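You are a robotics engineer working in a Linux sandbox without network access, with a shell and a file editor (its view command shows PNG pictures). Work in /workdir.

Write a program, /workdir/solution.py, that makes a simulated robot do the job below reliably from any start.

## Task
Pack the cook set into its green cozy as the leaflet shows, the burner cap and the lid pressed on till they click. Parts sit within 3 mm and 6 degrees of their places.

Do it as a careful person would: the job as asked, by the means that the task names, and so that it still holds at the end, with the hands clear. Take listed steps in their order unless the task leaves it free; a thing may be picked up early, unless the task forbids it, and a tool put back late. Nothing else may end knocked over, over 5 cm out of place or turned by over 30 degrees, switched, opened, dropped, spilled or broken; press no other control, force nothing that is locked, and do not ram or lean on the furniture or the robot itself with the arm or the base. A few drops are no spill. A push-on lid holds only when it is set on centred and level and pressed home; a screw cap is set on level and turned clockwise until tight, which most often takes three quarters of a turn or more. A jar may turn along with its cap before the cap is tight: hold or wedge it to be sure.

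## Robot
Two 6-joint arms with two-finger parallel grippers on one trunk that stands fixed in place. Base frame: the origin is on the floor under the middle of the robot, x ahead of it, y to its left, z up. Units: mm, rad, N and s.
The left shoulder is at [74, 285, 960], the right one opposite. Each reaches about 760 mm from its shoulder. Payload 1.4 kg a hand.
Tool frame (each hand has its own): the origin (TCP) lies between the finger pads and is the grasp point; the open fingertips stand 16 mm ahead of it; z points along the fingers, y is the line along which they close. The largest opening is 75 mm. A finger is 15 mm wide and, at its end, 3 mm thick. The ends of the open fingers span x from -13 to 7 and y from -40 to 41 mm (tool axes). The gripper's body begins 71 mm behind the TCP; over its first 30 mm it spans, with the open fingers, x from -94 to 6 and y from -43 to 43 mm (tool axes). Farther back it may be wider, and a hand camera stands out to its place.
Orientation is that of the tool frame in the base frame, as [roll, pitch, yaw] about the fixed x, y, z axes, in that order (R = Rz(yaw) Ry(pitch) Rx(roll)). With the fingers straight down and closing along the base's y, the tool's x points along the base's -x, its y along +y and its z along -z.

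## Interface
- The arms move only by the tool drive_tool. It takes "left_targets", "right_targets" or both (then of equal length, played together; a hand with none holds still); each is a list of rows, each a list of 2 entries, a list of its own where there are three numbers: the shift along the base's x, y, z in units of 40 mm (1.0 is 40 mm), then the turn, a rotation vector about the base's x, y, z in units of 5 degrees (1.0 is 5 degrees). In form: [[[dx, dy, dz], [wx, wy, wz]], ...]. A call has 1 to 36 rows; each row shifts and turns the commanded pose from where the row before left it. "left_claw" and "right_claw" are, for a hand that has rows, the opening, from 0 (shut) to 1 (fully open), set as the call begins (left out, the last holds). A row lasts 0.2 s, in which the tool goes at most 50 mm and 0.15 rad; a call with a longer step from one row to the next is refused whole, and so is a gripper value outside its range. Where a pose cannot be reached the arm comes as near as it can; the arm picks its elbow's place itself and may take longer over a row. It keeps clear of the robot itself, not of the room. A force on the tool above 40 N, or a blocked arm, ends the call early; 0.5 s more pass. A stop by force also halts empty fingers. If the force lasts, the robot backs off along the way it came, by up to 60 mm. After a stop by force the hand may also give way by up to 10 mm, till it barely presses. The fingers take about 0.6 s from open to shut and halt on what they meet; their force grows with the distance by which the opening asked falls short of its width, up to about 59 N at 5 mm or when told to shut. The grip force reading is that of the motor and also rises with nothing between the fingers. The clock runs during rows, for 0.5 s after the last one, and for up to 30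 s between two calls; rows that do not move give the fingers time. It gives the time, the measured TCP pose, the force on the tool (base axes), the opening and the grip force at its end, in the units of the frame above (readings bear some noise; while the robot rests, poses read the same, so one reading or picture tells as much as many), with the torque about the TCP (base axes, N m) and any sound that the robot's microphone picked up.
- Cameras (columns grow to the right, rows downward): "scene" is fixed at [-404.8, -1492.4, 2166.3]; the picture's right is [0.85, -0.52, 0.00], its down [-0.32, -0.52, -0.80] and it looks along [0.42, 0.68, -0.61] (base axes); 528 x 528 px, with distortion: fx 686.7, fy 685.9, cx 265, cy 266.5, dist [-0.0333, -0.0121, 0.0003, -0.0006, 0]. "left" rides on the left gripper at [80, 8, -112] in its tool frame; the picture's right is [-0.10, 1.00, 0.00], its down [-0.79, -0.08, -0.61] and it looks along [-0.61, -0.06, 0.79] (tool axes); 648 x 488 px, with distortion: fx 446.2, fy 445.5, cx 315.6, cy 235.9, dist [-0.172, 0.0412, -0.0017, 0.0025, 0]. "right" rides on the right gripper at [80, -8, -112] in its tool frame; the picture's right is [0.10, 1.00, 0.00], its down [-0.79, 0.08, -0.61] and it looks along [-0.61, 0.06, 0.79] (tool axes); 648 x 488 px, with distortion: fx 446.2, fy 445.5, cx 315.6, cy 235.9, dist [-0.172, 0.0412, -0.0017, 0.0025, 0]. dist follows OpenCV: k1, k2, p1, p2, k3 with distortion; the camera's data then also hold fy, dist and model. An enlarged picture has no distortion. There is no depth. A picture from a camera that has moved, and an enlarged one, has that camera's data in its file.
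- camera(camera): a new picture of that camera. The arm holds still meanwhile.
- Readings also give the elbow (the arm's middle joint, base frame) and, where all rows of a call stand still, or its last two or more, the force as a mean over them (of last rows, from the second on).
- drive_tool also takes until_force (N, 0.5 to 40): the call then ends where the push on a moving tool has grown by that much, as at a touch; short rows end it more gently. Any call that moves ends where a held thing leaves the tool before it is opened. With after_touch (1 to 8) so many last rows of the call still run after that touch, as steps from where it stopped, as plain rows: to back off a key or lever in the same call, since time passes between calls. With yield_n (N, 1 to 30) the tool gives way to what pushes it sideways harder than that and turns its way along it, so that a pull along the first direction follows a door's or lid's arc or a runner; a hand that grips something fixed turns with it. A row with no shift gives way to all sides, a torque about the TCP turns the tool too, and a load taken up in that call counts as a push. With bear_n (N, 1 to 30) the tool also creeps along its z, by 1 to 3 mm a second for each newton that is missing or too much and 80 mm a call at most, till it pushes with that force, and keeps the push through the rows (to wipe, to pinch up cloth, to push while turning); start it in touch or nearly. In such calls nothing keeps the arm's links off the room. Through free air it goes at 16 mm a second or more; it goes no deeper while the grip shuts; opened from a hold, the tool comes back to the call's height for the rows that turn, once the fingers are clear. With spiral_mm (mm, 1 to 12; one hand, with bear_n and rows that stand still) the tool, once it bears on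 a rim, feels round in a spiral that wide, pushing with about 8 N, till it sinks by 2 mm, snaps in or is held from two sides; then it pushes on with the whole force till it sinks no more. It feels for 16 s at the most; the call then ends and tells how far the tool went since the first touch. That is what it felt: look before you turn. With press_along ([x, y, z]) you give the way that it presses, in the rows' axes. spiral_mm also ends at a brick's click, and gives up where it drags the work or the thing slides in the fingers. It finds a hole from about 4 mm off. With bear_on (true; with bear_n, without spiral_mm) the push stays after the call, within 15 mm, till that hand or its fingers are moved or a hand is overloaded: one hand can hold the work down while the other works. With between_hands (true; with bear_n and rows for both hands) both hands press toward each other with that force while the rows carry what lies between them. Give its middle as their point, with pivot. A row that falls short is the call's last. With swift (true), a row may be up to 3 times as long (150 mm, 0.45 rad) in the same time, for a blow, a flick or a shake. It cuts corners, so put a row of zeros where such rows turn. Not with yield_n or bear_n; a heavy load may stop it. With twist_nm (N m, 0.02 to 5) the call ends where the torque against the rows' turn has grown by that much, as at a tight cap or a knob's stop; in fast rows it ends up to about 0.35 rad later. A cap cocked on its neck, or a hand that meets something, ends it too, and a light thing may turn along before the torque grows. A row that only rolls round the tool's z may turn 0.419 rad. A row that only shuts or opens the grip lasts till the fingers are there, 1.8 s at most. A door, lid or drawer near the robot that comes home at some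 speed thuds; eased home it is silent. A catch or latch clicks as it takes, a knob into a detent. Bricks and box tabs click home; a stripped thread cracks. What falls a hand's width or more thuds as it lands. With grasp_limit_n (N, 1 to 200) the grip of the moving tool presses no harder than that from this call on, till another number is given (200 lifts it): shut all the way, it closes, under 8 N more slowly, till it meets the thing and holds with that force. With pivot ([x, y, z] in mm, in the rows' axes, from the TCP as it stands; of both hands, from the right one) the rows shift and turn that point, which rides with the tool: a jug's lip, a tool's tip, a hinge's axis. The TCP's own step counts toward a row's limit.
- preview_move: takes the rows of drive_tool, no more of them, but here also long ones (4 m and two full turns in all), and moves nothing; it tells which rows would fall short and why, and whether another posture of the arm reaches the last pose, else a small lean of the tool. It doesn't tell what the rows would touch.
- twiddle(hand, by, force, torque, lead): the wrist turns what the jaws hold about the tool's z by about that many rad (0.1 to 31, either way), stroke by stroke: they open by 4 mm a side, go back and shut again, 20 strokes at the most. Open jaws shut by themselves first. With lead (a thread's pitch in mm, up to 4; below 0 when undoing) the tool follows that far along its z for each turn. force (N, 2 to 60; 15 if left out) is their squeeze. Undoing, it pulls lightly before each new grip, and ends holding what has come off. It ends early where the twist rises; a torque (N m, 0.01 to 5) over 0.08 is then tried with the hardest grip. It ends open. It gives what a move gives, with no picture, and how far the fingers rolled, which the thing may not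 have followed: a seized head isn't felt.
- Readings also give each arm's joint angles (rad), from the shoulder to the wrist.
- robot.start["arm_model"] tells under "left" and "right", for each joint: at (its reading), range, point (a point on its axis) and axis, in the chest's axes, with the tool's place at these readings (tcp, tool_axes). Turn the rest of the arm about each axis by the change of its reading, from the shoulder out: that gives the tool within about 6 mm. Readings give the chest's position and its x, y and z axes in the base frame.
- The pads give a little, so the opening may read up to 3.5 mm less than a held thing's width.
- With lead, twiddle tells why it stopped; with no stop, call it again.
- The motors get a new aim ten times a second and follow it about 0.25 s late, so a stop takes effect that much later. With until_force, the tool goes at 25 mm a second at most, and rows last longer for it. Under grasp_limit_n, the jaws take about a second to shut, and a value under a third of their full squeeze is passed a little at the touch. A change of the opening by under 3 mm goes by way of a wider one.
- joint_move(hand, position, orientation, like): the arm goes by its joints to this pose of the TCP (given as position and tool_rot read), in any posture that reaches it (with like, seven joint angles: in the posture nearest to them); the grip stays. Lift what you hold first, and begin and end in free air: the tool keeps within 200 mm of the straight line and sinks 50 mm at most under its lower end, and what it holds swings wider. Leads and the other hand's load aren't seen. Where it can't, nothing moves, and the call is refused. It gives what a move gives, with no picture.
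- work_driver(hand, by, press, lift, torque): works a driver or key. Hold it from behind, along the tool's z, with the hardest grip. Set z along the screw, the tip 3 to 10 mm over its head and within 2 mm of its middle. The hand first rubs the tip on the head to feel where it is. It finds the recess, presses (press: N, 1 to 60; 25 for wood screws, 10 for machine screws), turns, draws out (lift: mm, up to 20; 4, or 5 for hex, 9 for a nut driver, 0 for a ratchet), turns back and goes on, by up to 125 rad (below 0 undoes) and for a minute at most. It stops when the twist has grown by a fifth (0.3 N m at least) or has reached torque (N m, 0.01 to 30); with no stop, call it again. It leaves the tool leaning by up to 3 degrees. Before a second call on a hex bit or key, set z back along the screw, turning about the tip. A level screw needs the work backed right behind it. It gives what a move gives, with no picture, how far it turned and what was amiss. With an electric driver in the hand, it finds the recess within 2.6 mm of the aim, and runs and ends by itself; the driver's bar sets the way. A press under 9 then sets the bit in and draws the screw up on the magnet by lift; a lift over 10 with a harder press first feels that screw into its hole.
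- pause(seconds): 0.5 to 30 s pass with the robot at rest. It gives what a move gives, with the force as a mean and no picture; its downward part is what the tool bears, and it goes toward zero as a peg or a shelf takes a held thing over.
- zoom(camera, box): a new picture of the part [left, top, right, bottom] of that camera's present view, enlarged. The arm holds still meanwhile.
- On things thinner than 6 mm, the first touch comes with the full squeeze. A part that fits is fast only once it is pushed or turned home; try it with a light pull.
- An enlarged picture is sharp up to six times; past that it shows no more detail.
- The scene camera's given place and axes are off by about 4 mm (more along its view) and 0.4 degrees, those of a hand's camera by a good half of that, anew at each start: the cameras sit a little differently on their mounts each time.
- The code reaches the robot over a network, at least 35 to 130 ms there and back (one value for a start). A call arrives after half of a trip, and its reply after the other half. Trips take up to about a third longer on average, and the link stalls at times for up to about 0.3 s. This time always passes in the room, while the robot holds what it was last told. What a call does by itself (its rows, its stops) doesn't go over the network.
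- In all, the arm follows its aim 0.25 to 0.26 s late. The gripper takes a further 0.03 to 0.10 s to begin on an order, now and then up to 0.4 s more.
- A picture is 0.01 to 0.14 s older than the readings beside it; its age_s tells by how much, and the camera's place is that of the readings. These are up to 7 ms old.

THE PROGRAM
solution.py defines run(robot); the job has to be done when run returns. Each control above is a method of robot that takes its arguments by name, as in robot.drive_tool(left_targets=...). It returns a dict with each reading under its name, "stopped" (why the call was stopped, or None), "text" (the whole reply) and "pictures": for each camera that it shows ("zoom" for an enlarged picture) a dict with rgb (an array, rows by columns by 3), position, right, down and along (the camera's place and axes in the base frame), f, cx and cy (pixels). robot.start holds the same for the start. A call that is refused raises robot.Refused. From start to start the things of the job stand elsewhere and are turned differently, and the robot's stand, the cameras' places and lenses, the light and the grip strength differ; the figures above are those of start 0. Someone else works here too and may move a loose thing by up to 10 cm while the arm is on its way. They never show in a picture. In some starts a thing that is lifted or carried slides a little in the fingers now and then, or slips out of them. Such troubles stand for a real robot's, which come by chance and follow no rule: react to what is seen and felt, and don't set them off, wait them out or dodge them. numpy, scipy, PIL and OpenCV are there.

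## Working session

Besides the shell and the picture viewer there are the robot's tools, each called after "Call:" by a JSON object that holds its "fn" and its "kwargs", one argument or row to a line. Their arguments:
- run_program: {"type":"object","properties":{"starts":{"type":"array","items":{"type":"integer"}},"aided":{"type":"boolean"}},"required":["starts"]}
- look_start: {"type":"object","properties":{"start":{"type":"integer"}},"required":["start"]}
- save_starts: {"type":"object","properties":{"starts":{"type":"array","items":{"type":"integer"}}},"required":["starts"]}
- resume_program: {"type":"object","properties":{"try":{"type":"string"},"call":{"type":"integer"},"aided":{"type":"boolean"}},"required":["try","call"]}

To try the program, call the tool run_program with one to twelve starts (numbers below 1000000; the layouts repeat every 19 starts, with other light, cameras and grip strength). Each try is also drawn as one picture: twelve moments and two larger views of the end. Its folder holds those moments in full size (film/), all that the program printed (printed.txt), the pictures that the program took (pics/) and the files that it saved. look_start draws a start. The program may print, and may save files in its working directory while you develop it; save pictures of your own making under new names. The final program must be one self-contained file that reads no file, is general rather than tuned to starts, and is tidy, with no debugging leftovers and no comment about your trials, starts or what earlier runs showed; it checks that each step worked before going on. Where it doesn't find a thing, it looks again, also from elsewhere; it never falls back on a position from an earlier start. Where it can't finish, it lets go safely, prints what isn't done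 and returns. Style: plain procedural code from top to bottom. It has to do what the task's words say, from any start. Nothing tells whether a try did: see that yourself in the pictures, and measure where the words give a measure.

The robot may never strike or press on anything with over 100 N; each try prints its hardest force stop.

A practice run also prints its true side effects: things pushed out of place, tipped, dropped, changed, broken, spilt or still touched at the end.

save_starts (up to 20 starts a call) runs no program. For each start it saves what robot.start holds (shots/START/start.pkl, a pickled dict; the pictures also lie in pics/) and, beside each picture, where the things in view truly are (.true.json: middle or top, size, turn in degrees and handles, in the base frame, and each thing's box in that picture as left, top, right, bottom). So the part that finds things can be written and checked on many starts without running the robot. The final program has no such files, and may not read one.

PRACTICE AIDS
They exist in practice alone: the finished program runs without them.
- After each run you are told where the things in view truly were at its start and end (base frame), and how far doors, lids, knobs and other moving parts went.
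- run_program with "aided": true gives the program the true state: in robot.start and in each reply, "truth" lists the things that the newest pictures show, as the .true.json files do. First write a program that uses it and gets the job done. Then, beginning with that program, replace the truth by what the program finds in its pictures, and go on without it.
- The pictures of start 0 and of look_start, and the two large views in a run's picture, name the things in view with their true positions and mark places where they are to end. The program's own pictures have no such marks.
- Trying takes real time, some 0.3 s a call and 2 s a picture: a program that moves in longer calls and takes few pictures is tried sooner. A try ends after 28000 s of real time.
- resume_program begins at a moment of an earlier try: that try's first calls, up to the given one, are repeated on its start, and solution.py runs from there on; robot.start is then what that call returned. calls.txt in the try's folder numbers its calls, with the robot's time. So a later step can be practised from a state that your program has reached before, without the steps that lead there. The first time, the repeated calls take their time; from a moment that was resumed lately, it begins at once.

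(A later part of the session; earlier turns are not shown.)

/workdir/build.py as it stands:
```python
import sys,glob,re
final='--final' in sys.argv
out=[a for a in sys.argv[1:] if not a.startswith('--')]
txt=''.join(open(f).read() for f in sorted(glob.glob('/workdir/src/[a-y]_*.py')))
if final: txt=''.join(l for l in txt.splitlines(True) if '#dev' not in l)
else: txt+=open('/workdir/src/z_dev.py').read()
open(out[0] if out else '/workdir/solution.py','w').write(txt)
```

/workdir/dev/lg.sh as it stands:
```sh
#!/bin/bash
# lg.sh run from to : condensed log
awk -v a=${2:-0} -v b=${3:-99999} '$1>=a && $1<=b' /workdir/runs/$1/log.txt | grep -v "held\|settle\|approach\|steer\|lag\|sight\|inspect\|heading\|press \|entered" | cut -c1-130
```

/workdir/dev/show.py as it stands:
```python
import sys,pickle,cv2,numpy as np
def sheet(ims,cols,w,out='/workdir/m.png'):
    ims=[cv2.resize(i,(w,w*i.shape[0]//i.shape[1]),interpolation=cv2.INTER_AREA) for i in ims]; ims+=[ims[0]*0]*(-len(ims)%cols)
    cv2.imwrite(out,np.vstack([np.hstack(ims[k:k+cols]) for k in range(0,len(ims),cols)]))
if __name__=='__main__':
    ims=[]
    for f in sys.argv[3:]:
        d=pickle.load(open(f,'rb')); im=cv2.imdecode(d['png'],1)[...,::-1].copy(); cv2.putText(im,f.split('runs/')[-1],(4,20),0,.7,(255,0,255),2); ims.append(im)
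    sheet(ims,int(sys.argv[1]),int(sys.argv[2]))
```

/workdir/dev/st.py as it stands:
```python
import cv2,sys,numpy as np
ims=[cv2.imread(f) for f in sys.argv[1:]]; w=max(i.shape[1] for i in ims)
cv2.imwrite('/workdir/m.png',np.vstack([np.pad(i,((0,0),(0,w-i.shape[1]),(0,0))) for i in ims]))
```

```bash
cd /workdir; cp -r src dev/src_024; dev/lg.sh 024_start7 150 | grep -v "^ *[0-9]* confirm.* 0\.[6-9]" | head -120
```

```text
  188 confirm flask right 29 0.59 [-8.2 -9.5 -2.2] tilt 0.5/0 
  208 PLAN pot left True g1 lean 25 cost 0.5 (pick 0.2 put 0.3)
  227   grip width 3.10 off [0.1 -0.4 -0.6]
  262 seated? pot 41 0.80 miss [-0.4 0.2 0.0] 0.48 yaw -54.7 TRUE pot-cozy [0.0 -1.0] est [0.0 0.0]
  271 PLAN caddy left True g0 lean 40 cost 0.6 (pick 0.6 put 0.0)
  295   grip width 12.70 off [-0.5 -0.3 -1.5]
  339 seated? caddy 53 0.81 miss [-0.1 0.4 0.8] 0.19 yaw -0.1 TRUE [1.0 0.0 0.1] t0
  347 moved? flask 0.69 [76.3 22.2 -19.1] tilt 90.0/0
  359 confirm flask right 57 0.57 [-8.2 -6.6 -1.3] tilt 0.4/0 
  359 PLAN burner right True g1 lean 50 cost 2.1 (pick 1.4 put 0.7)
  379   grip width 42.50 off [-0.2 0.5 -1.3]
  436 moved? flask 0.61 [52.7 23.0 -19.0] tilt 90.0/0
  443 confirm flask right 70 0.54 [-8.3 -6.9 -1.6] tilt 0.3/0 
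  448 confirm flask right 71 0.59 [-8.0 -7.1 -1.9] tilt 0.5/0 
  448 PLAN burner right True g1 lean 50 cost 2.3 (pick 1.5 put 0.7)
  467   grip width 42.50 off [0.6 1.1 0.2]
  538 moved? flask 0.67 [50.9 26.8 -11.6] tilt 91.8/0
  544 confirm flask right 87 0.57 [-8.0 -7.2 -1.5] tilt 0.3/0 
  549 confirm flask right 88 0.58 [-8.2 -7.1 -1.8] tilt 0.4/0 
  549 PLAN burner right True g1 lean 50 cost 3.0 (pick 2.3 put 0.7)
  568   grip width 42.50 off [1.6 -0.3 1.2]
  697 moved? flask 0.67 [51.5 23.6 -18.7] tilt 90.0/0
  705 confirm flask right 113 0.55 [-8.1 -6.9 -1.6] tilt 0.4/0 
  710 confirm flask right 114 0.58 [-7.8 -7.3 -2.1] tilt 0.5/0 
  710 PLAN burner right True g1 lean 50 cost 3.4 (pick 2.7 put 0.7)
  731   grip width 42.50 off [1.8 -0.1 1.8]
  866 moved? flask 0.66 [44.9 23.1 -11.0] tilt 87.2/0
  873 confirm flask right 138 0.52 [-7.9 -6.6 -1.6] tilt 0.3/0 
  878 PLAN burner right True g1 lean 45 cost 3.5 (pick 2.2 put 1.3)
  884 route right room 10
  898   grip width 42.20 off [0.2 -0.7 0.2]
  899 route right room 8
  945 seated? burner 149 0.83 miss [0.1 -0.7 0.5] 0.05 yaw 100.5 TRUE [-0.6 0.0 0.0] t0
  951 moved? lid 0.62 [81.6 -388.7 -7.5] tilt 0.2/6
  957 confirm lid right 152 0.00 no truth 
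  957 PLAN cap right True g0 lean 45 cost 3.3 (pick 1.1 put 2.2)
  972   grip width 44.10 off [-1.3 1.8 -0.8]
 1088 PLAN cap right True g0 lean 50 cost 5.7 (pick 3.7 put 2.1)
 1113   grip width 43.80 off [0.6 -0.8 0.6]
 1178 moved? lid 0.58 [70.6 -396.3 -3.2] tilt 0.9/6
 1184 confirm lid right 188 0.00 no truth 
 1184 PLAN cap right True g1 lean 45 cost 6.8 (pick 4.6 put 2.2)
 1204   grip width 43.70 off [0.7 0.6 -0.1]
 1268 PLAN cap right True g0 lean 50 cost 7.7 (pick 5.6 put 2.2)
 1295   grip width 43.40 off [1.3 -1.1 0.9]
 1376 REPLY right stopped in row 19 (right hand): the arm was blocked; the commanded pose is now the measured one {'heard': 'snap'
 1388 seated? cap 217 0.74 miss [-0.0 0.0 -0.1] 0.07 yaw 46.7 TRUE [0.0 0.0 0.2] t0
 1401 PLAN match case right False g0 lean 25 cost 6.1 (pick 0.2 put 0.1)
 1420   grip width 20.70 off [-3.4 -0.7 -2.0]
 1449 PLAN match case left True g1 lean 20 cost 0.8 (pick 0.3 put 0.5)
 1472   grip width 20.80 off [-0.0 0.1 -0.6]
 1503 seated? match case 234 0.71 miss [-0.8 0.0 0.4] 0.20 yaw 171.1 TRUE [0.6 0.0 0.5] t0
 1515 PLAN measure left False g0 lean -65 cost 12.8 (pick 2.4 put 0.7)
 1528   grip width 24.20 off [-0.8 0.1 -0.9]
 1561 PLAN measure left False g0 lean -40 cost 7.9 (pick 1.2 put 0.3)
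 1575   grip width 24.40 off [0.1 -1.0 -1.0]
 1604 PLAN measure left True g1 lean 40 cost 1.4 (pick 0.9 put 0.5)
 1619   grip width 24.70 off [0.3 1.5 0.5]
 1666 seated? measure 258 0.81 miss [-0.0 -0.9 0.8] 0.27 yaw -44.5 TRUE [-0.7 -0.3 0.0] t0
 1675 confirm flask right 259 0.56 [-8.0 -6.3 -1.7] tilt 0.2/0 
 1675 PLAN flask right True g1 lean 50 cost 2.2 (pick 1.7 put 0.5)
 1699   grip width 19.30 off [-0.1 1.6 0.0]
 1740 seated? flask 271 0.78 miss [-0.8 -0.3 0.2] 0.10 yaw -45.3 TRUE [-0.0 1.0 0.5] t0
 1750 PLAN lid left True g0 lean 40 cost 1.1 (pick 1.0 put 0.1)
 1768   grip width 21.10 off [-0.4 0.0 -1.1]
 1808 REPLY left None {'heard': 'snap'}
 1820 seated? lid 282 0.79 miss [0.8 0.8 0.0] 0.32 yaw 12.6 TRUE [0.0 0.0 1.4] t0
```

View /workdir/runs/024_start7/film.png

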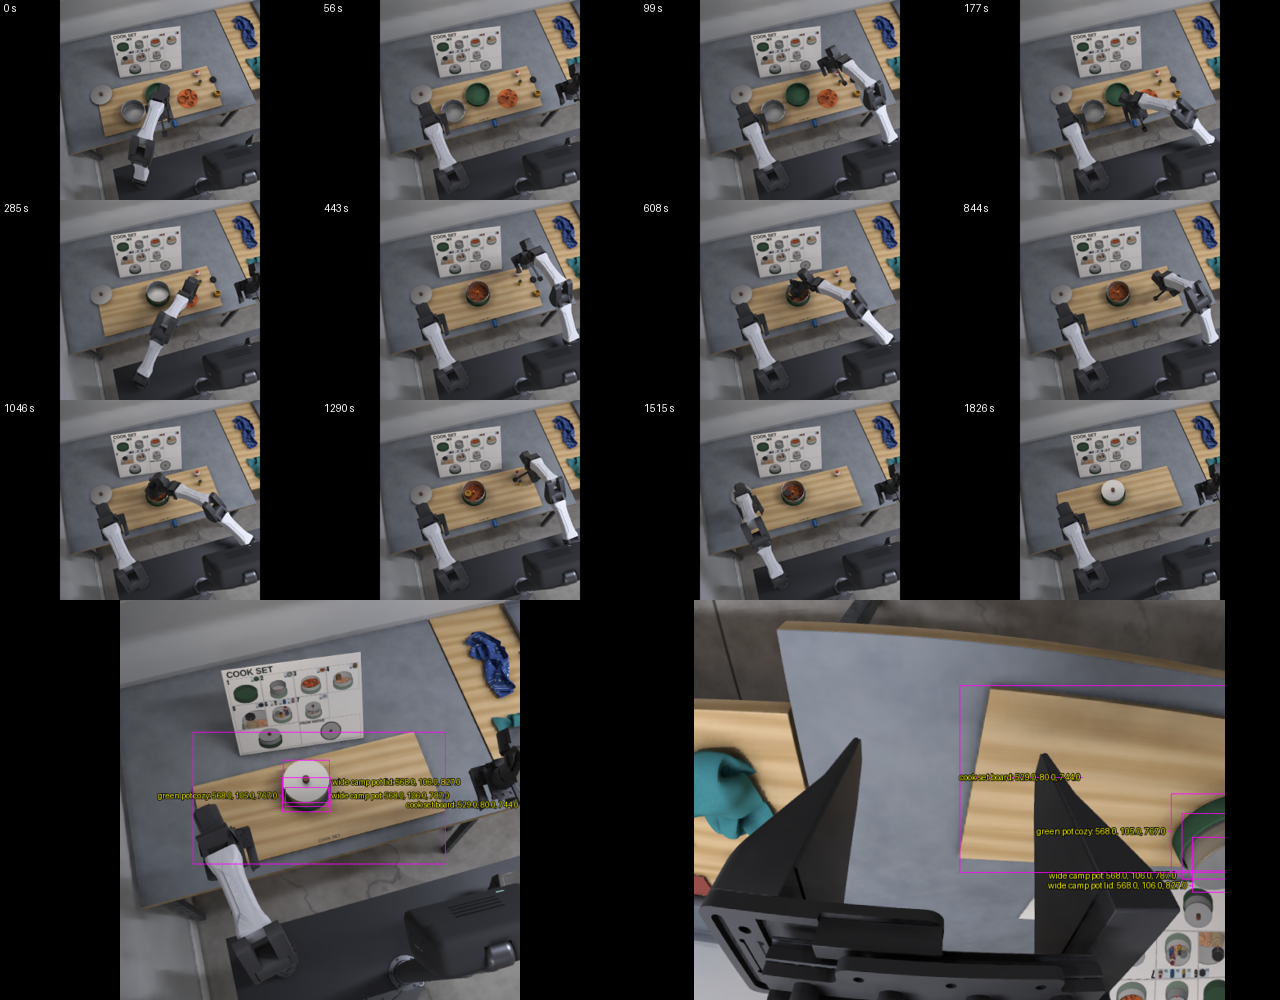

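```bash
cd /workdir; awk '$1>=379 && $1<=640' runs/024_start7/log.txt | grep -v "held\|confirm\|moved?" | cut -c1-140 | head -90
```

```text
  379   grip width 42.50 off [-0.2 0.5 -1.3]
  380   heading 5.00 1.03
  390   settle [2.7 0.8 8.4] droop [-1.5 -6.6 -2.2 -4.0 -2.7 -0.1]
  390   steer 62 0.84 h 73.27 miss [-3.8 -2.6 -7.3] 1.44 TRUE [-4.0 -1.0 66.0] t1
  393   settle [-0.0 1.6 2.0] droop [-1.1 -7.1 -2.7 -5.7 -4.6 -0.3]
  393   steer 63 0.85 h 73.27 miss [-1.4 -0.0 -2.4] 0.73 TRUE [-2.0 1.0 71.0] t0
  397   settle [-2.4 1.6 -3.5] droop [0.1 -7.3 1.9 -10.5 -3.9 1.4]
  397   steer 64 0.65 h 18 miss [3.4 -4.9 3.8] 0.82 TRUE [3.0 -2.0 22.0] t0
  400   settle [1.3 1.7 3.6] droop [0.2 -7.5 0.0 -10.7 -4.5 1.9]
  407   heading 0.00 inf
  418   settle [3.4 -0.6 2.9] droop [-1.4 -2.0 -0.7 -9.1 3.2 -2.6]
  420   settle [0.9 -0.1 -0.1] droop [-1.7 -1.3 -0.6 -11.9 3.1 -3.8]
  448 PLAN burner right True g1 lean 50 cost 2.3 (pick 1.5 put 0.7)
  454 inspect right 72 0.82 TRUE pot-cozy [1.0 0.0] est [0.0 0.0]
  458   approach 73 0.87 22.26 0.50 moved [-0.8 -0.2 -2.0] [0.1 0.3 -0.0]
  462   settle [0.6 -1.2 -0.5] droop [-3.1 2.8 -0.7 -2.9 -3.2 -2.0]
  462   approach 74 0.83 26.13 0.47 moved [0.5 1.2 -0.0] [0.1 -0.1 0.0]
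  466     lag [0.7 -1.3 0.6]
  467   grip width 42.50 off [0.6 1.1 0.2]
  469   heading 5.00 0.52
  477   settle [1.5 2.1 1.7] droop [0.2 1.7 -3.0 -6.7 -3.1 -0.5]
  477   steer 76 0.86 h 73.18 miss [-2.3 -1.1 -0.3] 0.78 TRUE [-3.0 0.0 73.0] t1
  481   settle [0.9 1.1 2.6] droop [0.6 2.4 -8.0 -3.4 -2.7 -0.2]
  489   heading 5.00 0.51
  493   settle [2.0 3.0 7.2] droop [1.1 -1.4 -9.9 -0.8 -2.0 -1.3]
  493   steer 79 0.86 h 73.17 miss [-3.3 -3.2 -7.7] 1.14 TRUE [-3.0 -2.0 66.0] t1
  496   settle [0.6 0.1 3.1] droop [0.5 -2.0 -12.4 0.9 -3.9 -1.4]
  496   steer 80 0.86 h 73.17 miss [-0.2 -0.9 -3.3] 0.63 TRUE [-1.0 0.0 70.0] t0
  501   settle [1.0 -0.0 -0.8] droop [0.0 -0.6 -13.8 0.5 -4.7 -2.2]
  501   steer 81 0.68 h 18 miss [1.4 -3.9 2.2] 0.71 TRUE [-1.0 1.0 20.0] t0
  504   settle [0.1 1.0 1.3] droop [0.4 -1.1 -13.6 -0.5 -4.5 -2.0]
  511   heading 0.00 inf
  519   settle [3.8 -0.4 3.2] droop [-0.3 -0.5 -3.3 -6.6 -1.6 -0.4]
  522   settle [1.9 -0.2 0.2] droop [-1.7 1.7 -7.4 -4.1 -5.3 -0.9]
  549 PLAN burner right True g1 lean 50 cost 3.0 (pick 2.3 put 0.7)
  555 inspect right 89 0.82 TRUE pot-cozy [1.0 0.0] est [0.0 0.0]
  559   approach 90 0.87 21.89 0.57 moved [-1.5 -1.3 -1.8] [-0.4 0.6 -0.0]
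  563   settle [1.7 -0.7 -0.7] droop [-2.3 5.4 -1.3 -8.0 -2.5 -2.9]
  563   approach 91 0.78 26.29 0.50 moved [0.7 1.1 -0.4] [0.0 0.0 0.0]
  566     lag [-0.0 -0.2 1.8]
  568   grip width 42.50 off [1.6 -0.3 1.2]
  570   heading 5.00 0.51
  578   settle [1.1 1.1 0.5] droop [-0.6 -1.6 6.4 -12.2 -3.8 -1.1]
  578   steer 93 0.86 h 73.09 miss [-2.0 -1.2 1.1] 0.81 TRUE [-3.0 0.0 74.0] t1
  582   settle [1.7 2.8 6.1] droop [0.4 -1.4 -2.1 -7.7 -3.4 0.1]
  590   heading 5.00 0.52
  594   settle [1.9 2.5 8.3] droop [0.9 -1.4 -13.7 5.0 -0.8 0.4]
  594   steer 96 0.85 h 73.09 miss [-2.9 -2.0 -8.6] 0.90 TRUE [-3.0 -1.0 64.0] t1
  598   settle [1.6 0.9 2.8] droop [0.5 -0.9 -17.0 4.3 -2.1 -0.3]
  598   steer 97 0.86 h 73.09 miss [-1.1 -1.4 -3.1] 0.52 TRUE [-2.0 -1.0 70.0] t1
  602   settle [0.1 0.1 0.8] droop [0.3 -2.3 -14.2 1.2 -2.8 -0.2]
  602   steer 98 0.68 h 18 miss [2.1 -2.5 -0.4] 0.61 TRUE [0.0 0.0 18.0] t0
  605   settle [1.9 0.0 0.6] droop [-0.2 -0.6 -17.9 2.9 -3.2 -0.5]
  605   steer 99 0.66 h 18 miss [-1.9 -1.4 -0.1] 0.25 TRUE [-5.0 2.0 18.0] t0
  608   settle [1.5 1.2 1.9] droop [-0.2 0.6 -21.4 4.1 -3.6 -0.5]
  608   steer 100 0.67 h 18 miss [-2.1 -2.1 -2.3] 0.20 TRUE [-5.0 2.0 16.0] t0
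  611   settle [-1.3 -0.8 -4.1] droop [-0.1 0.4 -17.3 0.9 -3.3 -0.8]
  611   steer 101 0.66 h 18 miss [-1.3 1.7 4.7] 0.14 TRUE [-1.0 5.0 23.0] t0
  614   settle [-0.3 0.8 1.0] droop [0.3 0.3 -18.1 1.8 -3.2 -1.0]
  614   steer 102 0.68 h 18 miss [-4.3 5.8 -1.4] 0.23 TRUE [0.0 3.0 16.0] t0
  617   settle [-0.5 -0.4 -3.1] droop [0.2 1.0 -16.5 0.1 -3.4 -0.7]
  617   steer 103 0.65 h 18 miss [5.9 5.9 3.6] 0.24 TRUE [4.0 -1.0 21.0] t0
  620   settle [0.3 -1.2 -1.3] droop [-0.2 0.9 -15.4 -0.5 -3.3 -2.1]
  620   steer 104 0.64 h 18 miss [0.9 1.0 1.3] 0.17 TRUE [-0.4 -6.0 19.0] t0
  626     lag [2.1 3.2 8.8]
  632     lag [2.6 2.9 8.5]
  639     lag [1.7 2.1 7.3]
```

```bash
cd /workdir; awk '$1>=379 && $1<=410' runs/024_start7/log.txt | grep "held"; awk '$1>=470 && $1<=510' runs/024_start7/log.txt | grep "held"; cat dev/v.py; python3 dev/v.py 024_start7 3 520 62 64 65 77 98 102
```

```text
  380   held 61 0.73 0.73 moved [-1.0 -0.1 0.5] [0.0 -0.1 -0.0]
  390   held 62 0.75 0.75 moved [0.1 -0.1 0.2] [0.0 0.4 -0.1]
  393   held 63 0.75 0.75 moved [0.1 0.0 -0.0] [0.1 0.3 -0.1]
  397   held 64 0.71 0.71 moved [0.4 0.6 -0.1] [0.0 0.8 -0.1]
  400   held 65 0.00 0.00 moved [0.0 -0.0 -0.0] [-0.0 -0.0 -0.0]
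  407   held 66 0.72 0.72 moved [-0.2 -0.7 0.0] [-0.0 0.1 0.0]
  477   held 76 0.76 0.76 moved [-0.2 0.0 0.4] [0.0 0.1 -0.0]
  481   held 77 0.00 0.14 moved [-2.9 -0.6 -33.5] [-0.1 107.9 -0.4]
  489   held 78 0.73 0.73 moved [0.1 -0.0 -0.3] [-0.0 0.0 0.0]
  493   held 79 0.75 0.75 moved [-0.0 -0.1 0.3] [0.1 0.1 -0.1]
  496   held 80 0.76 0.76 moved [0.1 -0.0 0.0] [0.1 0.3 -0.1]
  501   held 81 0.70 0.70 moved [-0.7 0.1 0.4] [-0.1 0.5 0.1]
  504   held 82 0.00 0.00 moved [0.0 0.0 0.0] [0.0 0.0 0.0]
"""python3 dev/v.py run cols width n n n : pictures with the believed poses after they were taken"""
import sys; sys.path.insert(0,'/workdir/dev')
from sol import *
from show import sheet
import glob,os
run=glob.glob('/workdir/runs/'+sys.argv[1])[0]; ims=[]
for n in sys.argv[4:]:
    raw=n.endswith('r'); n=int(n.rstrip('r')); p=load_pic(f'{run}/p/{n:03d}.pkl',True)
    f=f'{run}/p/{n+1:03d}.pkl'; items=[]
    if os.path.exists(f) and not raw:
        holds=arms[p['hand']]['holds']; q=load_pic(f,True); a=arms[p['hand']]
        if not(holds and a['holds']): a['holds']=holds
        items=[(SHAPE[k],T,screens(p,[k],T[:3,3])) for k,T in world['parts'].items() if not(a['holds'] and k==a['holds'][0])]
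        if a['holds']: T=true_pose(p['hand'],p['joints'])@a['holds'][1]; items.append((SHAPE[a['holds'][0]],T,screens(p,[a['holds'][0]],T[:3,3])))
    im=draw(p,items); cv2.putText(im,str(n),(4,24),0,.9,(255,0,255),2); ims.append(im)
sheet(ims,int(sys.argv[2]),int(sys.argv[3]))
```

View /workdir/m.png

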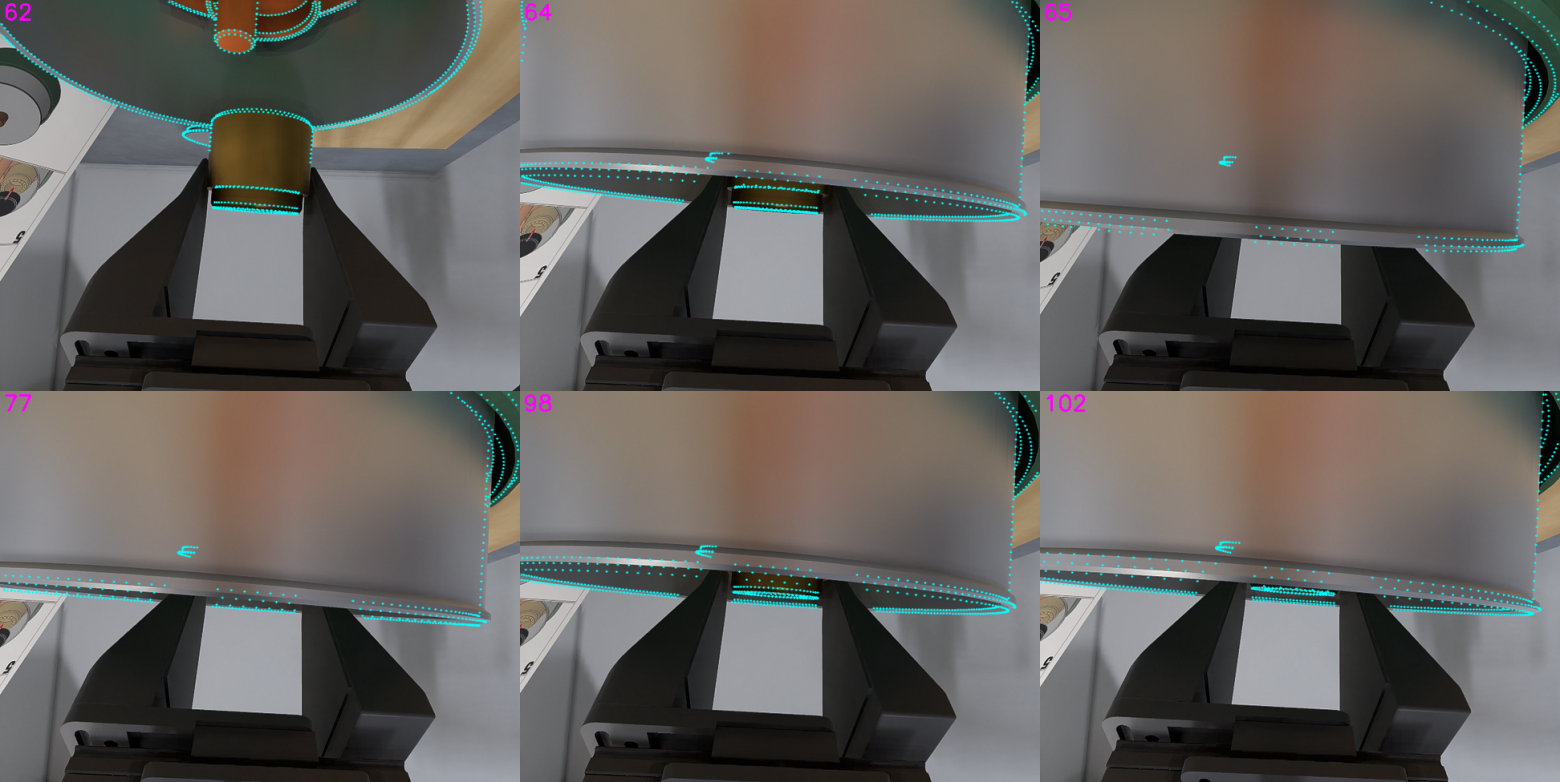

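```bash
cd /workdir; for s in 11 5 0 8; do echo "== $s"; dev/lg.sh 024_start$s 150 | grep "PLAN\|REPLY\|LOST\|seated\|route" | cut -c1-110; done
```

```text
== 11
  185 PLAN pot right True g0 lean 30 cost 0.5 (pick 0.3 put 0.1)
  350 PLAN pot right True g1 lean 25 cost 0.4 (pick 0.3 put 0.1)
  493 PLAN pot left True g0 lean 20 cost 0.5 (pick 0.2 put 0.3)
  645 PLAN pot left True g1 lean 25 cost 0.4 (pick 0.2 put 0.2)
  793 PLAN pot right True g1 lean 25 cost 0.5 (pick 0.4 put 0.2)
  857 seated? pot 143 0.82 miss [-0.1 -0.1 0.0] 0.16 yaw -24.8 TRUE pot-cozy [0.0 1.0] est [0.0 0.0]
  862 PLAN caddy right True g0 lean 15 cost 0.3 (pick 0.1 put 0.2)
  917 seated? caddy 153 0.82 miss [-0.4 1.1 -0.0] 0.03 yaw 0.1 TRUE [1.0 0.0 0.1] t0
  943 PLAN burner right True g1 lean 35 cost 1.9 (pick 1.7 put 0.2)
  996 seated? burner 166 0.77 miss [-0.2 -0.0 0.4] 0.13 yaw 135.6 TRUE [1.0 0.0 0.0] t0
 1002 PLAN cap right True g1 lean 20 cost 3.1 (pick 1.2 put 1.9)
 1041 REPLY right None {'heard': 'snap'}
 1053 seated? cap 175 0.69 miss [0.1 0.3 0.2] 0.29 yaw 45.0 TRUE [0.0 0.0 0.2] t0
 1077 PLAN match case right False g0 lean 100 cost 17.6 (pick 4.0 put 0.8)
 1139 PLAN match case right False g0 lean 65 cost 16.1 (pick 2.5 put 0.8)
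 1191 PLAN match case left False g0 lean -40 cost 7.2 (pick 1.4 put 0.2)
 1235 PLAN match case right True g0 lean 15 cost 0.5 (pick 0.1 put 0.4)
 1286 seated? match case 209 0.67 miss [-0.2 1.2 -1.4] 0.48 yaw -64.9 TRUE [0.0 -1.0 0.5] t0
 1290 PLAN measure right True g0 lean 5 cost 0.8 (pick 0.3 put 0.5)
 1339 seated? measure 218 0.75 miss [-0.6 0.3 0.4] 0.18 yaw 69.5 TRUE [0.0 0.0 0.0] t0
 1352 PLAN flask right False g0 lean 95 cost 12.2 (pick 3.6 put 0.8)
 1396 PLAN flask right True g1 lean 50 cost 2.6 (pick 2.5 put 0.1)
 1449 seated? flask 235 0.77 miss [0.0 0.0 0.3] 0.05 yaw 71.7 TRUE [0.0 -0.0 0.5] t0
 1458 PLAN lid left True g0 lean 35 cost 0.6 (pick 0.5 put 0.1)
 1511 REPLY left None {'heard': 'snap'}
 1523 seated? lid 247 0.84 miss [1.4 -0.1 -0.6] 0.46 yaw 4.1 TRUE [0.0 0.0 1.4] t0
== 5
  173 PLAN pot left True g1 lean 20 cost 0.4 (pick 0.1 put 0.3)
  228 seated? pot 35 0.80 miss [-0.4 0.3 0.4] 0.22 yaw -70.1 TRUE pot-cozy [0.0 0.0] est [0.0 0.0]
  236 PLAN caddy right True g0 lean 35 cost 1.1 (pick 0.7 put 0.3)
  309 seated? caddy 47 0.78 miss [-1.1 1.3 0.4] 0.40 yaw 0.0 TRUE [2.0 1.0 0.1] t0
  313 PLAN burner right True g1 lean 50 cost 2.1 (pick 1.7 put 0.4)
  381 PLAN burner right True g1 lean 50 cost 3.7 (pick 3.3 put 0.4)
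  504 PLAN burner right True g1 lean 50 cost 5.0 (pick 4.6 put 0.4)
  556 PLAN burner right True g1 lean 45 cost 3.3 (pick 2.9 put 0.4)
  619 seated? burner 100 0.75 miss [0.3 -1.2 0.9] 0.27 yaw 114.5 TRUE [-1.3 0.0 0.0] t0
  624 PLAN cap right True g1 lean 30 cost 3.8 (pick 1.8 put 2.1)
  671 REPLY right None {'heard': 'snap'}
  682 seated? cap 110 0.68 miss [0.3 -0.2 0.2] 0.66 yaw 170.4 TRUE [0.0 0.0 0.2] t0
  686 PLAN match case left True g0 lean 15 cost 0.6 (pick 0.2 put 0.5)
  745 seated? match case 121 0.71 miss [0.0 -0.3 -0.0] 0.77 yaw 169.9 TRUE [0.3 -0.5 0.5] t0
  776 PLAN measure right False g0 lean -90 cost 17.4 (pick 3.6 put 0.8)
  829 PLAN measure left False g0 lean 125 cost 15.7 (pick 3.6 put 1.0)
  883 PLAN measure left False g0 lean -40 cost 7.6 (pick 1.3 put 0.3)
  927 PLAN measure left True g1 lean 35 cost 1.1 (pick 0.7 put 0.4)
  979 seated? measure 154 0.82 miss [-0.9 0.1 0.4] 0.12 yaw -19.5 TRUE [0.5 0.8 0.0] t0
  988 PLAN flask right True g1 lean 35 cost 1.6 (pick 1.2 put 0.4)
 1052 seated? flask 168 0.75 miss [0.1 -0.0 0.9] 0.15 yaw 114.9 TRUE [0.3 -0.3 0.5] t0
 1061 PLAN lid left True g0 lean 30 cost 0.6 (pick 0.4 put 0.2)
 1117 REPLY left None {'heard': 'snap'}
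 1128 seated? lid 181 0.84 miss [1.6 0.6 -1.0] 0.04 yaw 42.2 TRUE [0.0 0.0 1.4] t0
== 0
  167 PLAN pot left True g1 lean 25 cost 0.5 (pick 0.2 put 0.3)
  238 PLAN pot left True g1 lean 25 cost 0.5 (pick 0.2 put 0.3)
  308 PLAN pot left True g0 lean 25 cost 0.5 (pick 0.2 put 0.3)
  360 seated? pot 60 0.75 miss [-0.6 0.4 0.4] 0.36 yaw 14.9 TRUE pot-cozy [1.0 1.0] est [0.0 0.0]
  378 PLAN caddy right False g0 lean 20 cost 5.8 (pick 0.1 put 0.0)
  437 PLAN caddy right True g0 lean 35 cost 0.7 (pick 0.4 put 0.3)
  505 seated? caddy 80 0.75 miss [0.1 1.3 0.0] 0.31 yaw -0.1 TRUE [1.0 -1.0 0.1] t0
  509 PLAN burner right True g1 lean 45 cost 1.8 (pick 1.1 put 0.6)
  563 seated? burner 91 0.77 miss [0.3 0.2 0.2] 0.07 yaw 134.9 TRUE [0.7 -1.0 0.0] t0
  567 PLAN cap right True g1 lean 50 cost 5.3 (pick 3.3 put 2.0)
  618 REPLY right None {'heard': 'snap'}
  631 seated? cap 102 0.67 miss [0.9 0.1 -0.0] 0.51 yaw 134.8 TRUE [0.0 0.0 0.2] t0
  646 PLAN match case left False g0 lean -50 cost 10.1 (pick 2.8 put 1.4)
  692 PLAN match case left True g1 lean 25 cost 0.9 (pick 0.5 put 0.5)
  749 seated? match case 122 0.72 miss [0.4 0.7 -0.1] 0.23 yaw 141.1 TRUE [0.5 -0.2 0.5] t0
  764 PLAN measure right False g0 lean 20 cost 6.4 (pick 0.1 put 0.0)
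  799 PLAN measure left True g0 lean 40 cost 1.3 (pick 0.6 put 0.8)
  857 seated? measure 140 0.82 miss [-0.7 -0.9 1.0] 0.16 yaw 75.3 TRUE [0.5 -0.2 0.0] t0
  860 PLAN flask left True g0 lean 45 cost 1.6 (pick 0.8 put 0.9)
  920 seated? flask 152 0.80 miss [-0.6 -0.7 1.5] 0.10 yaw -49.4 TRUE [-0.0 -0.0 0.5] t0
  926 PLAN lid left True g0 lean 35 cost 0.7 (pick 0.5 put 0.3)
  986 REPLY left None {'heard': 'snap'}
  998 seated? lid 164 0.75 miss [1.1 -0.5 0.1] 0.25 yaw -23.7 TRUE [0.0 0.0 1.4] t0
== 8
  163 PLAN pot right True g1 lean 30 cost 0.4 (pick 0.3 put 0.1)
  232 seated? pot 38 0.84 miss [0.1 -0.1 -0.3] 0.17 yaw -10.1 TRUE pot-cozy [1.0 0.0] est [0.0 0.0]
  236 PLAN caddy right True g0 lean 25 cost 0.3 (pick 0.2 put 0.2)
  289 seated? caddy 48 0.85 miss [-0.9 1.4 0.2] 0.06 yaw 0.1 TRUE [1.0 0.0 0.1] t0
  293 PLAN burner right True g1 lean 35 cost 1.3 (pick 0.8 put 0.4)
  348 seated? burner 59 0.80 miss [0.1 -0.5 0.0] 0.20 yaw -169.9 TRUE [0.0 0.0 0.0] t0
  380 PLAN cap right False g1 lean -20 cost 13.8 (pick 4.4 put 0.6)
  410 REPLY right stopped in row 1 (right hand): the force on the tool passed its limit at 40 N (the readings 
  445 PLAN cap right False g1 lean 0 cost 13.5 (pick 4.5 put 0.3)
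  493 PLAN cap right True g1 lean 30 cost 3.7 (pick 1.8 put 2.0)
  532 REPLY right None {'heard': 'snap'}
  544 seated? cap 88 0.73 miss [-0.2 -0.2 -0.3] 0.24 yaw -119.6 TRUE [0.0 0.0 0.2] t0
  549 PLAN match case right True g1 lean 25 cost 0.9 (pick 0.5 put 0.3)
  594 seated? match case 98 0.69 miss [-0.3 0.1 0.3] 0.45 yaw 100.3 TRUE [0.0 1.0 0.5] t0
  599 PLAN measure right True g1 lean 15 cost 1.2 (pick 0.4 put 0.9)
  648 seated? measure 108 0.80 miss [-0.0 -0.1 0.4] 0.14 yaw -175.3 TRUE [0.2 0.1 0.0] t0
  651 PLAN flask left True g0 lean 40 cost 1.4 (pick 0.6 put 0.8)
  723 seated? flask 121 0.77 miss [-0.1 -0.2 0.7] 0.17 yaw -170.2 TRUE [-0.3 -0.7 0.5] t0
  728 PLAN lid left True g0 lean 30 cost 0.7 (pick 0.4 put 0.3)
  771 REPLY left None {'heard': 'snap'}
  784 seated? lid 131 0.76 miss [1.3 -0.6 -0.3] 0.26 yaw -29.1 TRUE [0.0 0.0 1.4] t0
```

```bash
cd /workdir; awk '$1>=100 && $1<=350' runs/024_start11/log.txt | grep -v "settle\|confirm\|sight" | cut -c1-140 | head -70; echo; awk '$1>=167 && $1<=308' runs/024_start0/log.txt | grep -v "settle\|confirm" | cut -c1-140 | head -50
```

```text
  185 PLAN pot right True g0 lean 30 cost 0.5 (pick 0.3 put 0.1)
  193 inspect right 27 0.82 TRUE pot-cozy [-123.0 212.0]
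  197   approach 28 0.80 15.00 0.80 moved [-1.9 -0.2 -0.4] [-0.0 0.4 0.0]
  200   approach 29 0.78 14.79 0.74 moved [1.2 -0.4 0.0] [-0.1 -0.1 -0.0]
  204     lag [0.6 -0.6 -1.1]
  206   grip width 2.80 off [-0.8 -0.2 -0.4]
  207   held 30 0.76 0.76 moved [2.7 1.6 -0.9] [-0.2 0.1 0.1]
  207   heading 0.00 0.12
  214   held 31 0.66 0.66 moved [-0.0 0.1 0.2] [-0.0 0.0 0.0]
  214   steer 31 0.58 h 45.00 miss [0.8 2.2 -5.4] 1.25 TRUE pot-cozy [-2.0 -3.0]
  217   held 32 0.66 0.66 moved [-0.0 0.0 0.0] [-0.0 -0.0 0.0]
  217   steer 32 0.51 h 37 miss [3.0 2.0 -1.5] 0.34 TRUE pot-cozy [-4.0 -7.0]
  220   held 33 0.65 0.65 moved [0.1 -0.0 -0.1] [0.0 0.0 -0.0]
  220   steer 33 0.54 h 37 miss [0.2 0.7 -1.5] 0.10 TRUE pot-cozy [-8.0 -10.0]
  226     lag [2.7 0.5 8.6]
  231     lag [2.4 0.6 6.9]
  235     lag [1.6 1.0 5.2]
  239   entered False TRUE pot-cozy [-6.0 -10.0]
  243   held 34 0.68 0.68 moved [0.6 0.1 -0.5] [-0.1 0.8 0.0]
  243   heading 0.00 0.12
  248   held 35 0.63 0.63 moved [0.2 -0.0 -0.2] [-0.0 0.0 0.0]
  248   steer 35 0.57 h 45.00 miss [-6.5 -2.6 -4.0] 1.02 TRUE pot-cozy [-13.0 -12.0]
  251   held 36 0.65 0.65 moved [-0.1 0.1 0.2] [-0.0 -0.0 0.0]
  251   steer 36 0.59 h 45.00 miss [0.3 1.1 -2.4] 0.50 TRUE pot-cozy [-9.0 -9.0]
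  254   held 37 0.65 0.65 moved [0.0 -0.0 -0.0] [0.0 0.0 -0.0]
  254   steer 37 0.50 h 37 miss [1.1 1.2 -1.1] 0.27 TRUE pot-cozy [-10.0 -11.0]
  257   held 38 0.64 0.64 moved [0.1 -0.0 -0.1] [-0.0 0.0 0.0]
  257   steer 38 0.55 h 37 miss [-0.6 0.6 -1.5] 0.22 TRUE pot-cozy [-11.0 -13.0]
  262     lag [2.0 0.5 8.0]
  267     lag [1.9 0.7 7.5]
  272     lag [1.1 0.8 6.5]
  276   entered False TRUE pot-cozy [-9.0 -13.0]
  280   held 39 0.67 0.67 moved [0.3 0.0 -0.3] [-0.0 0.5 -0.0]
  280   heading 0.00 0.13
  284   held 40 0.65 0.65 moved [0.1 0.0 0.0] [-0.0 0.0 0.0]
  284   steer 40 0.62 h 45.00 miss [-10.2 -4.5 -4.9] 1.36 TRUE pot-cozy [-17.0 -15.0]
  287   held 41 0.64 0.64 moved [0.0 0.0 -0.0] [-0.0 -0.0 0.0]
  287   steer 41 0.55 h 45.00 miss [2.6 2.3 -1.9] 0.42 TRUE pot-cozy [-9.0 -12.0]
  290   held 42 0.64 0.64 moved [0.0 -0.0 -0.0] [0.0 0.0 -0.0]
  290   steer 42 0.60 h 45.00 miss [-1.6 0.5 -2.2] 0.21 TRUE pot-cozy [-12.0 -14.0]
  293   held 43 0.63 0.63 moved [0.1 -0.1 -0.3] [0.0 0.0 -0.0]
  293   steer 43 0.56 h 37 miss [-1.3 -0.3 -0.0] 0.19 TRUE pot-cozy [-12.0 -15.0]
  296   held 44 0.64 0.64 moved [-0.1 0.1 0.2] [-0.0 -0.0 0.0]
  296   steer 44 0.53 h 37 miss [2.9 1.4 -0.1] 0.11 TRUE pot-cozy [-10.0 -15.0]
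  299   held 45 0.63 0.63 moved [0.1 -0.0 -0.2] [0.0 0.0 -0.0]
  299   steer 45 0.56 h 37 miss [0.4 0.4 -0.4] 0.16 TRUE pot-cozy [-13.0 -17.0]
  304     lag [1.8 0.7 8.5]
  309     lag [2.4 0.1 8.3]
  314     lag [1.7 0.3 7.3]
  318   entered False TRUE pot-cozy [-10.0 -17.0]
  322   held 46 0.67 0.67 moved [0.1 0.1 0.0] [-0.0 0.4 -0.0]
  327   held 47 0.66 0.66 moved [0.0 -0.1 0.3] [0.0 0.0 -0.0]
  350 PLAN pot right True g1 lean 25 cost 0.4 (pick 0.3 put 0.1)

  167 PLAN pot left True g1 lean 25 cost 0.5 (pick 0.2 put 0.3)
  174 inspect left 26 0.82 TRUE pot-cozy [-80.0 175.0]
  176   approach 27 0.76 14.33 0.67 moved [1.1 3.3 1.7] [0.1 0.1 -0.0]
  180   approach 28 0.74 15.41 0.61 moved [-0.1 -0.6 0.0] [0.1 -0.2 -0.0]
  183     lag [-0.3 -0.7 -0.8]
  185   grip width 3.20 off [-0.6 -0.3 -0.3]
  187   held 29 0.75 0.75 moved [1.5 -1.4 -0.3] [0.0 -0.2 -0.0]
  187   heading 0.00 0.34
  192   held 30 0.69 0.69 moved [0.4 -0.2 -0.1] [0.1 0.1 -0.1]
  196   held 31 0.73 0.73 moved [-0.2 -0.0 0.1] [0.0 -0.1 -0.0]
  196   heading 0.00 0.34
  200   held 32 0.70 0.70 moved [0.2 0.0 -0.1] [0.0 0.1 -0.0]
  204   held 33 0.72 0.72 moved [-0.1 -0.0 0.1] [0.0 -0.0 -0.0]
  204   heading 0.00 0.34
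  208   held 34 0.69 0.69 moved [0.1 0.0 -0.1] [-0.0 0.0 0.0]
  212   held 35 0.73 0.73 moved [-0.2 -0.0 0.1] [0.0 -0.1 -0.0]
  215   held 36 0.76 0.76 moved [-0.1 0.0 0.1] [0.0 -0.0 -0.0]
  238 PLAN pot left True g1 lean 25 cost 0.5 (pick 0.2 put 0.3)
  244 inspect left 39 0.82 TRUE pot-cozy [-81.0 174.0]
  246   approach 40 0.76 14.78 0.68 moved [2.1 1.4 1.4] [0.2 -0.2 -0.0]
  250   approach 41 0.72 15.79 0.60 moved [-0.2 -0.7 0.3] [0.1 -0.1 -0.0]
  253     lag [-0.4 -0.1 -0.2]
  255   grip width 3.10 off [-0.2 0.3 0.0]
  256   held 42 0.69 0.69 moved [1.3 -1.2 -1.0] [-0.2 0.2 0.1]
  256   heading 0.00 0.34
  262   held 43 0.69 0.69 moved [-0.1 -0.3 0.2] [0.3 -0.1 -0.1]
  266   held 44 0.73 0.73 moved [-0.1 -0.0 0.1] [0.0 -0.0 -0.0]
  266   heading 0.00 0.34
  271   held 45 0.70 0.70 moved [0.1 0.0 -0.1] [0.0 0.0 -0.0]
  274   held 46 0.73 0.73 moved [-0.1 -0.0 0.1] [0.0 -0.0 -0.0]
  274   heading 0.00 0.34
  278   held 47 0.69 0.69 moved [0.2 0.0 -0.1] [-0.0 0.1 0.0]
  282   held 48 0.73 0.73 moved [-0.2 -0.0 0.1] [-0.0 -0.0 0.0]
  286   held 49 0.69 0.69 moved [0.0 0.2 0.0] [-0.2 0.1 0.1]
  308 PLAN pot left True g0 lean 25 cost 0.5 (pick 0.2 put 0.3)
```

```bash
cd /workdir; awk '$1>=348 && $1<=493' runs/024_start8/log.txt | cut -c1-260 | head -50
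```

```text
  348 inspect right 58 0.85 TRUE pot-cozy [1.0 1.0] est [0.0 0.0]
  348 seated? burner 59 0.80 miss [0.1 -0.5 0.0] 0.20 yaw -169.9 TRUE [0.0 0.0 0.0] t0
  352 confirm cap right 60 0.53 [-3.2 -4.9 -2.4] tilt 29.9/12 
  352 moved? match case 0.60 [-30.8 351.0 -17.3] tilt 89.9/0
  361 confirm match case left 62 0.00 no truth 
  371 moved? match case 0.52 [-88.3 292.7 5.7] tilt 41.0/0
  380 confirm match case left 64 0.40 [-88.0 300.8 6.9] tilt 97.5/0 
  380 PLAN cap right False g1 lean -20 cost 13.8 (pick 4.4 put 0.6)
  388   approach 65 0.77 6.27 0.58 moved [-0.5 0.9 -1.6] [-0.8 -0.3 -0.5]
  392   settle [0.5 -1.7 0.7] droop [-4.0 -2.3 0.0 0.9 -0.3 -5.7]
  392   approach 66 0.73 7.17 0.58 moved [0.2 0.4 -1.6] [0.8 -0.2 0.4]
  395     lag [0.0 -0.5 -0.4]
  397   grip width 44.80 off [-0.0 -0.0 -0.2]
  398   held 67 0.50 0.81 moved [2.0 -1.0 -3.4] [9.4 17.9 2.3]
  398   heading 0.00 inf
  402   held 68 0.88 0.88 moved [0.0 0.0 -0.0] [0.1 -0.0 -0.0]
  405   settle [0.6 -1.0 1.0] droop [-0.9 -3.2 -2.0 5.1 1.4 -3.3]
  410 REPLY right stopped in row 1 (right hand): the force on the tool passed its limit at 40 N (the readings are from after the stop); the commanded pose is now the measured one {'stopped in row 1 (right hand)': 'the force on the tool passed its limit at 40 N
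  419 confirm cap right 69 0.56 [-3.7 -4.0 -3.4] tilt 28.4/13 
  419 moved? match case 0.55 [-39.8 345.9 -16.4] tilt 89.5/0
  428 confirm match case left 71 0.31 [-87.0 278.0 -0.5] tilt 149.3/0 
  437 confirm match case right 72 0.13 [-94.7 282.0 -4.3] tilt 179.7/0 
  442 moved? match case 0.63 [-77.8 303.9 -2.3] tilt 0.1/0
  445 confirm match case right 74 0.15 [-110.5 304.9 0.4] tilt 154.4/0 
  445 PLAN cap right False g1 lean 0 cost 13.5 (pick 4.5 put 0.3)
  451   approach 75 0.70 7.21 0.58 moved [-0.3 0.8 -0.4] [-9.1 9.6 -2.2]
  456   settle [0.9 1.8 0.5] droop [1.8 0.8 -3.9 2.9 -2.2 5.0]
  456   approach 76 0.88 7.35 0.73 moved [-0.4 -0.1 0.8] [-3.0 2.5 -0.7]
  460     lag [0.0 0.2 -0.1]
  462   grip width 43.90 off [0.6 1.3 -0.2]
  463   held 77 0.85 0.85 moved [0.2 -0.1 -0.1] [0.1 0.1 0.0]
  463   heading 5.00 0.32
  468   held 78 0.87 0.87 moved [0.0 0.1 -0.0] [-0.0 0.1 0.0]
  471   settle [0.1 1.4 0.9] droop [1.3 4.7 -11.2 10.9 -0.6 3.6]
  488 confirm cap right 79 0.90 [0.8 -3.1 -3.2] tilt 0.1/0 
  488 moved? match case 0.65 [-70.8 305.9 -17.0] tilt 89.9/0
  493 confirm match case right 81 0.00 no truth 
  493 PLAN cap right True g1 lean 30 cost 3.7 (pick 1.8 put 2.0)
```

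```bash
cd /workdir; python3 build.py dev/sol.py; python3 dev/v.py 024_start11 3 520 27 31 33 45 46 47; cp m.png m1.png; python3 dev/v.py 024_start0 3 520 26 30 32; cp m.png m2.png; python3 dev/st.py m1.png m2.png
```

```text
(no output)
```

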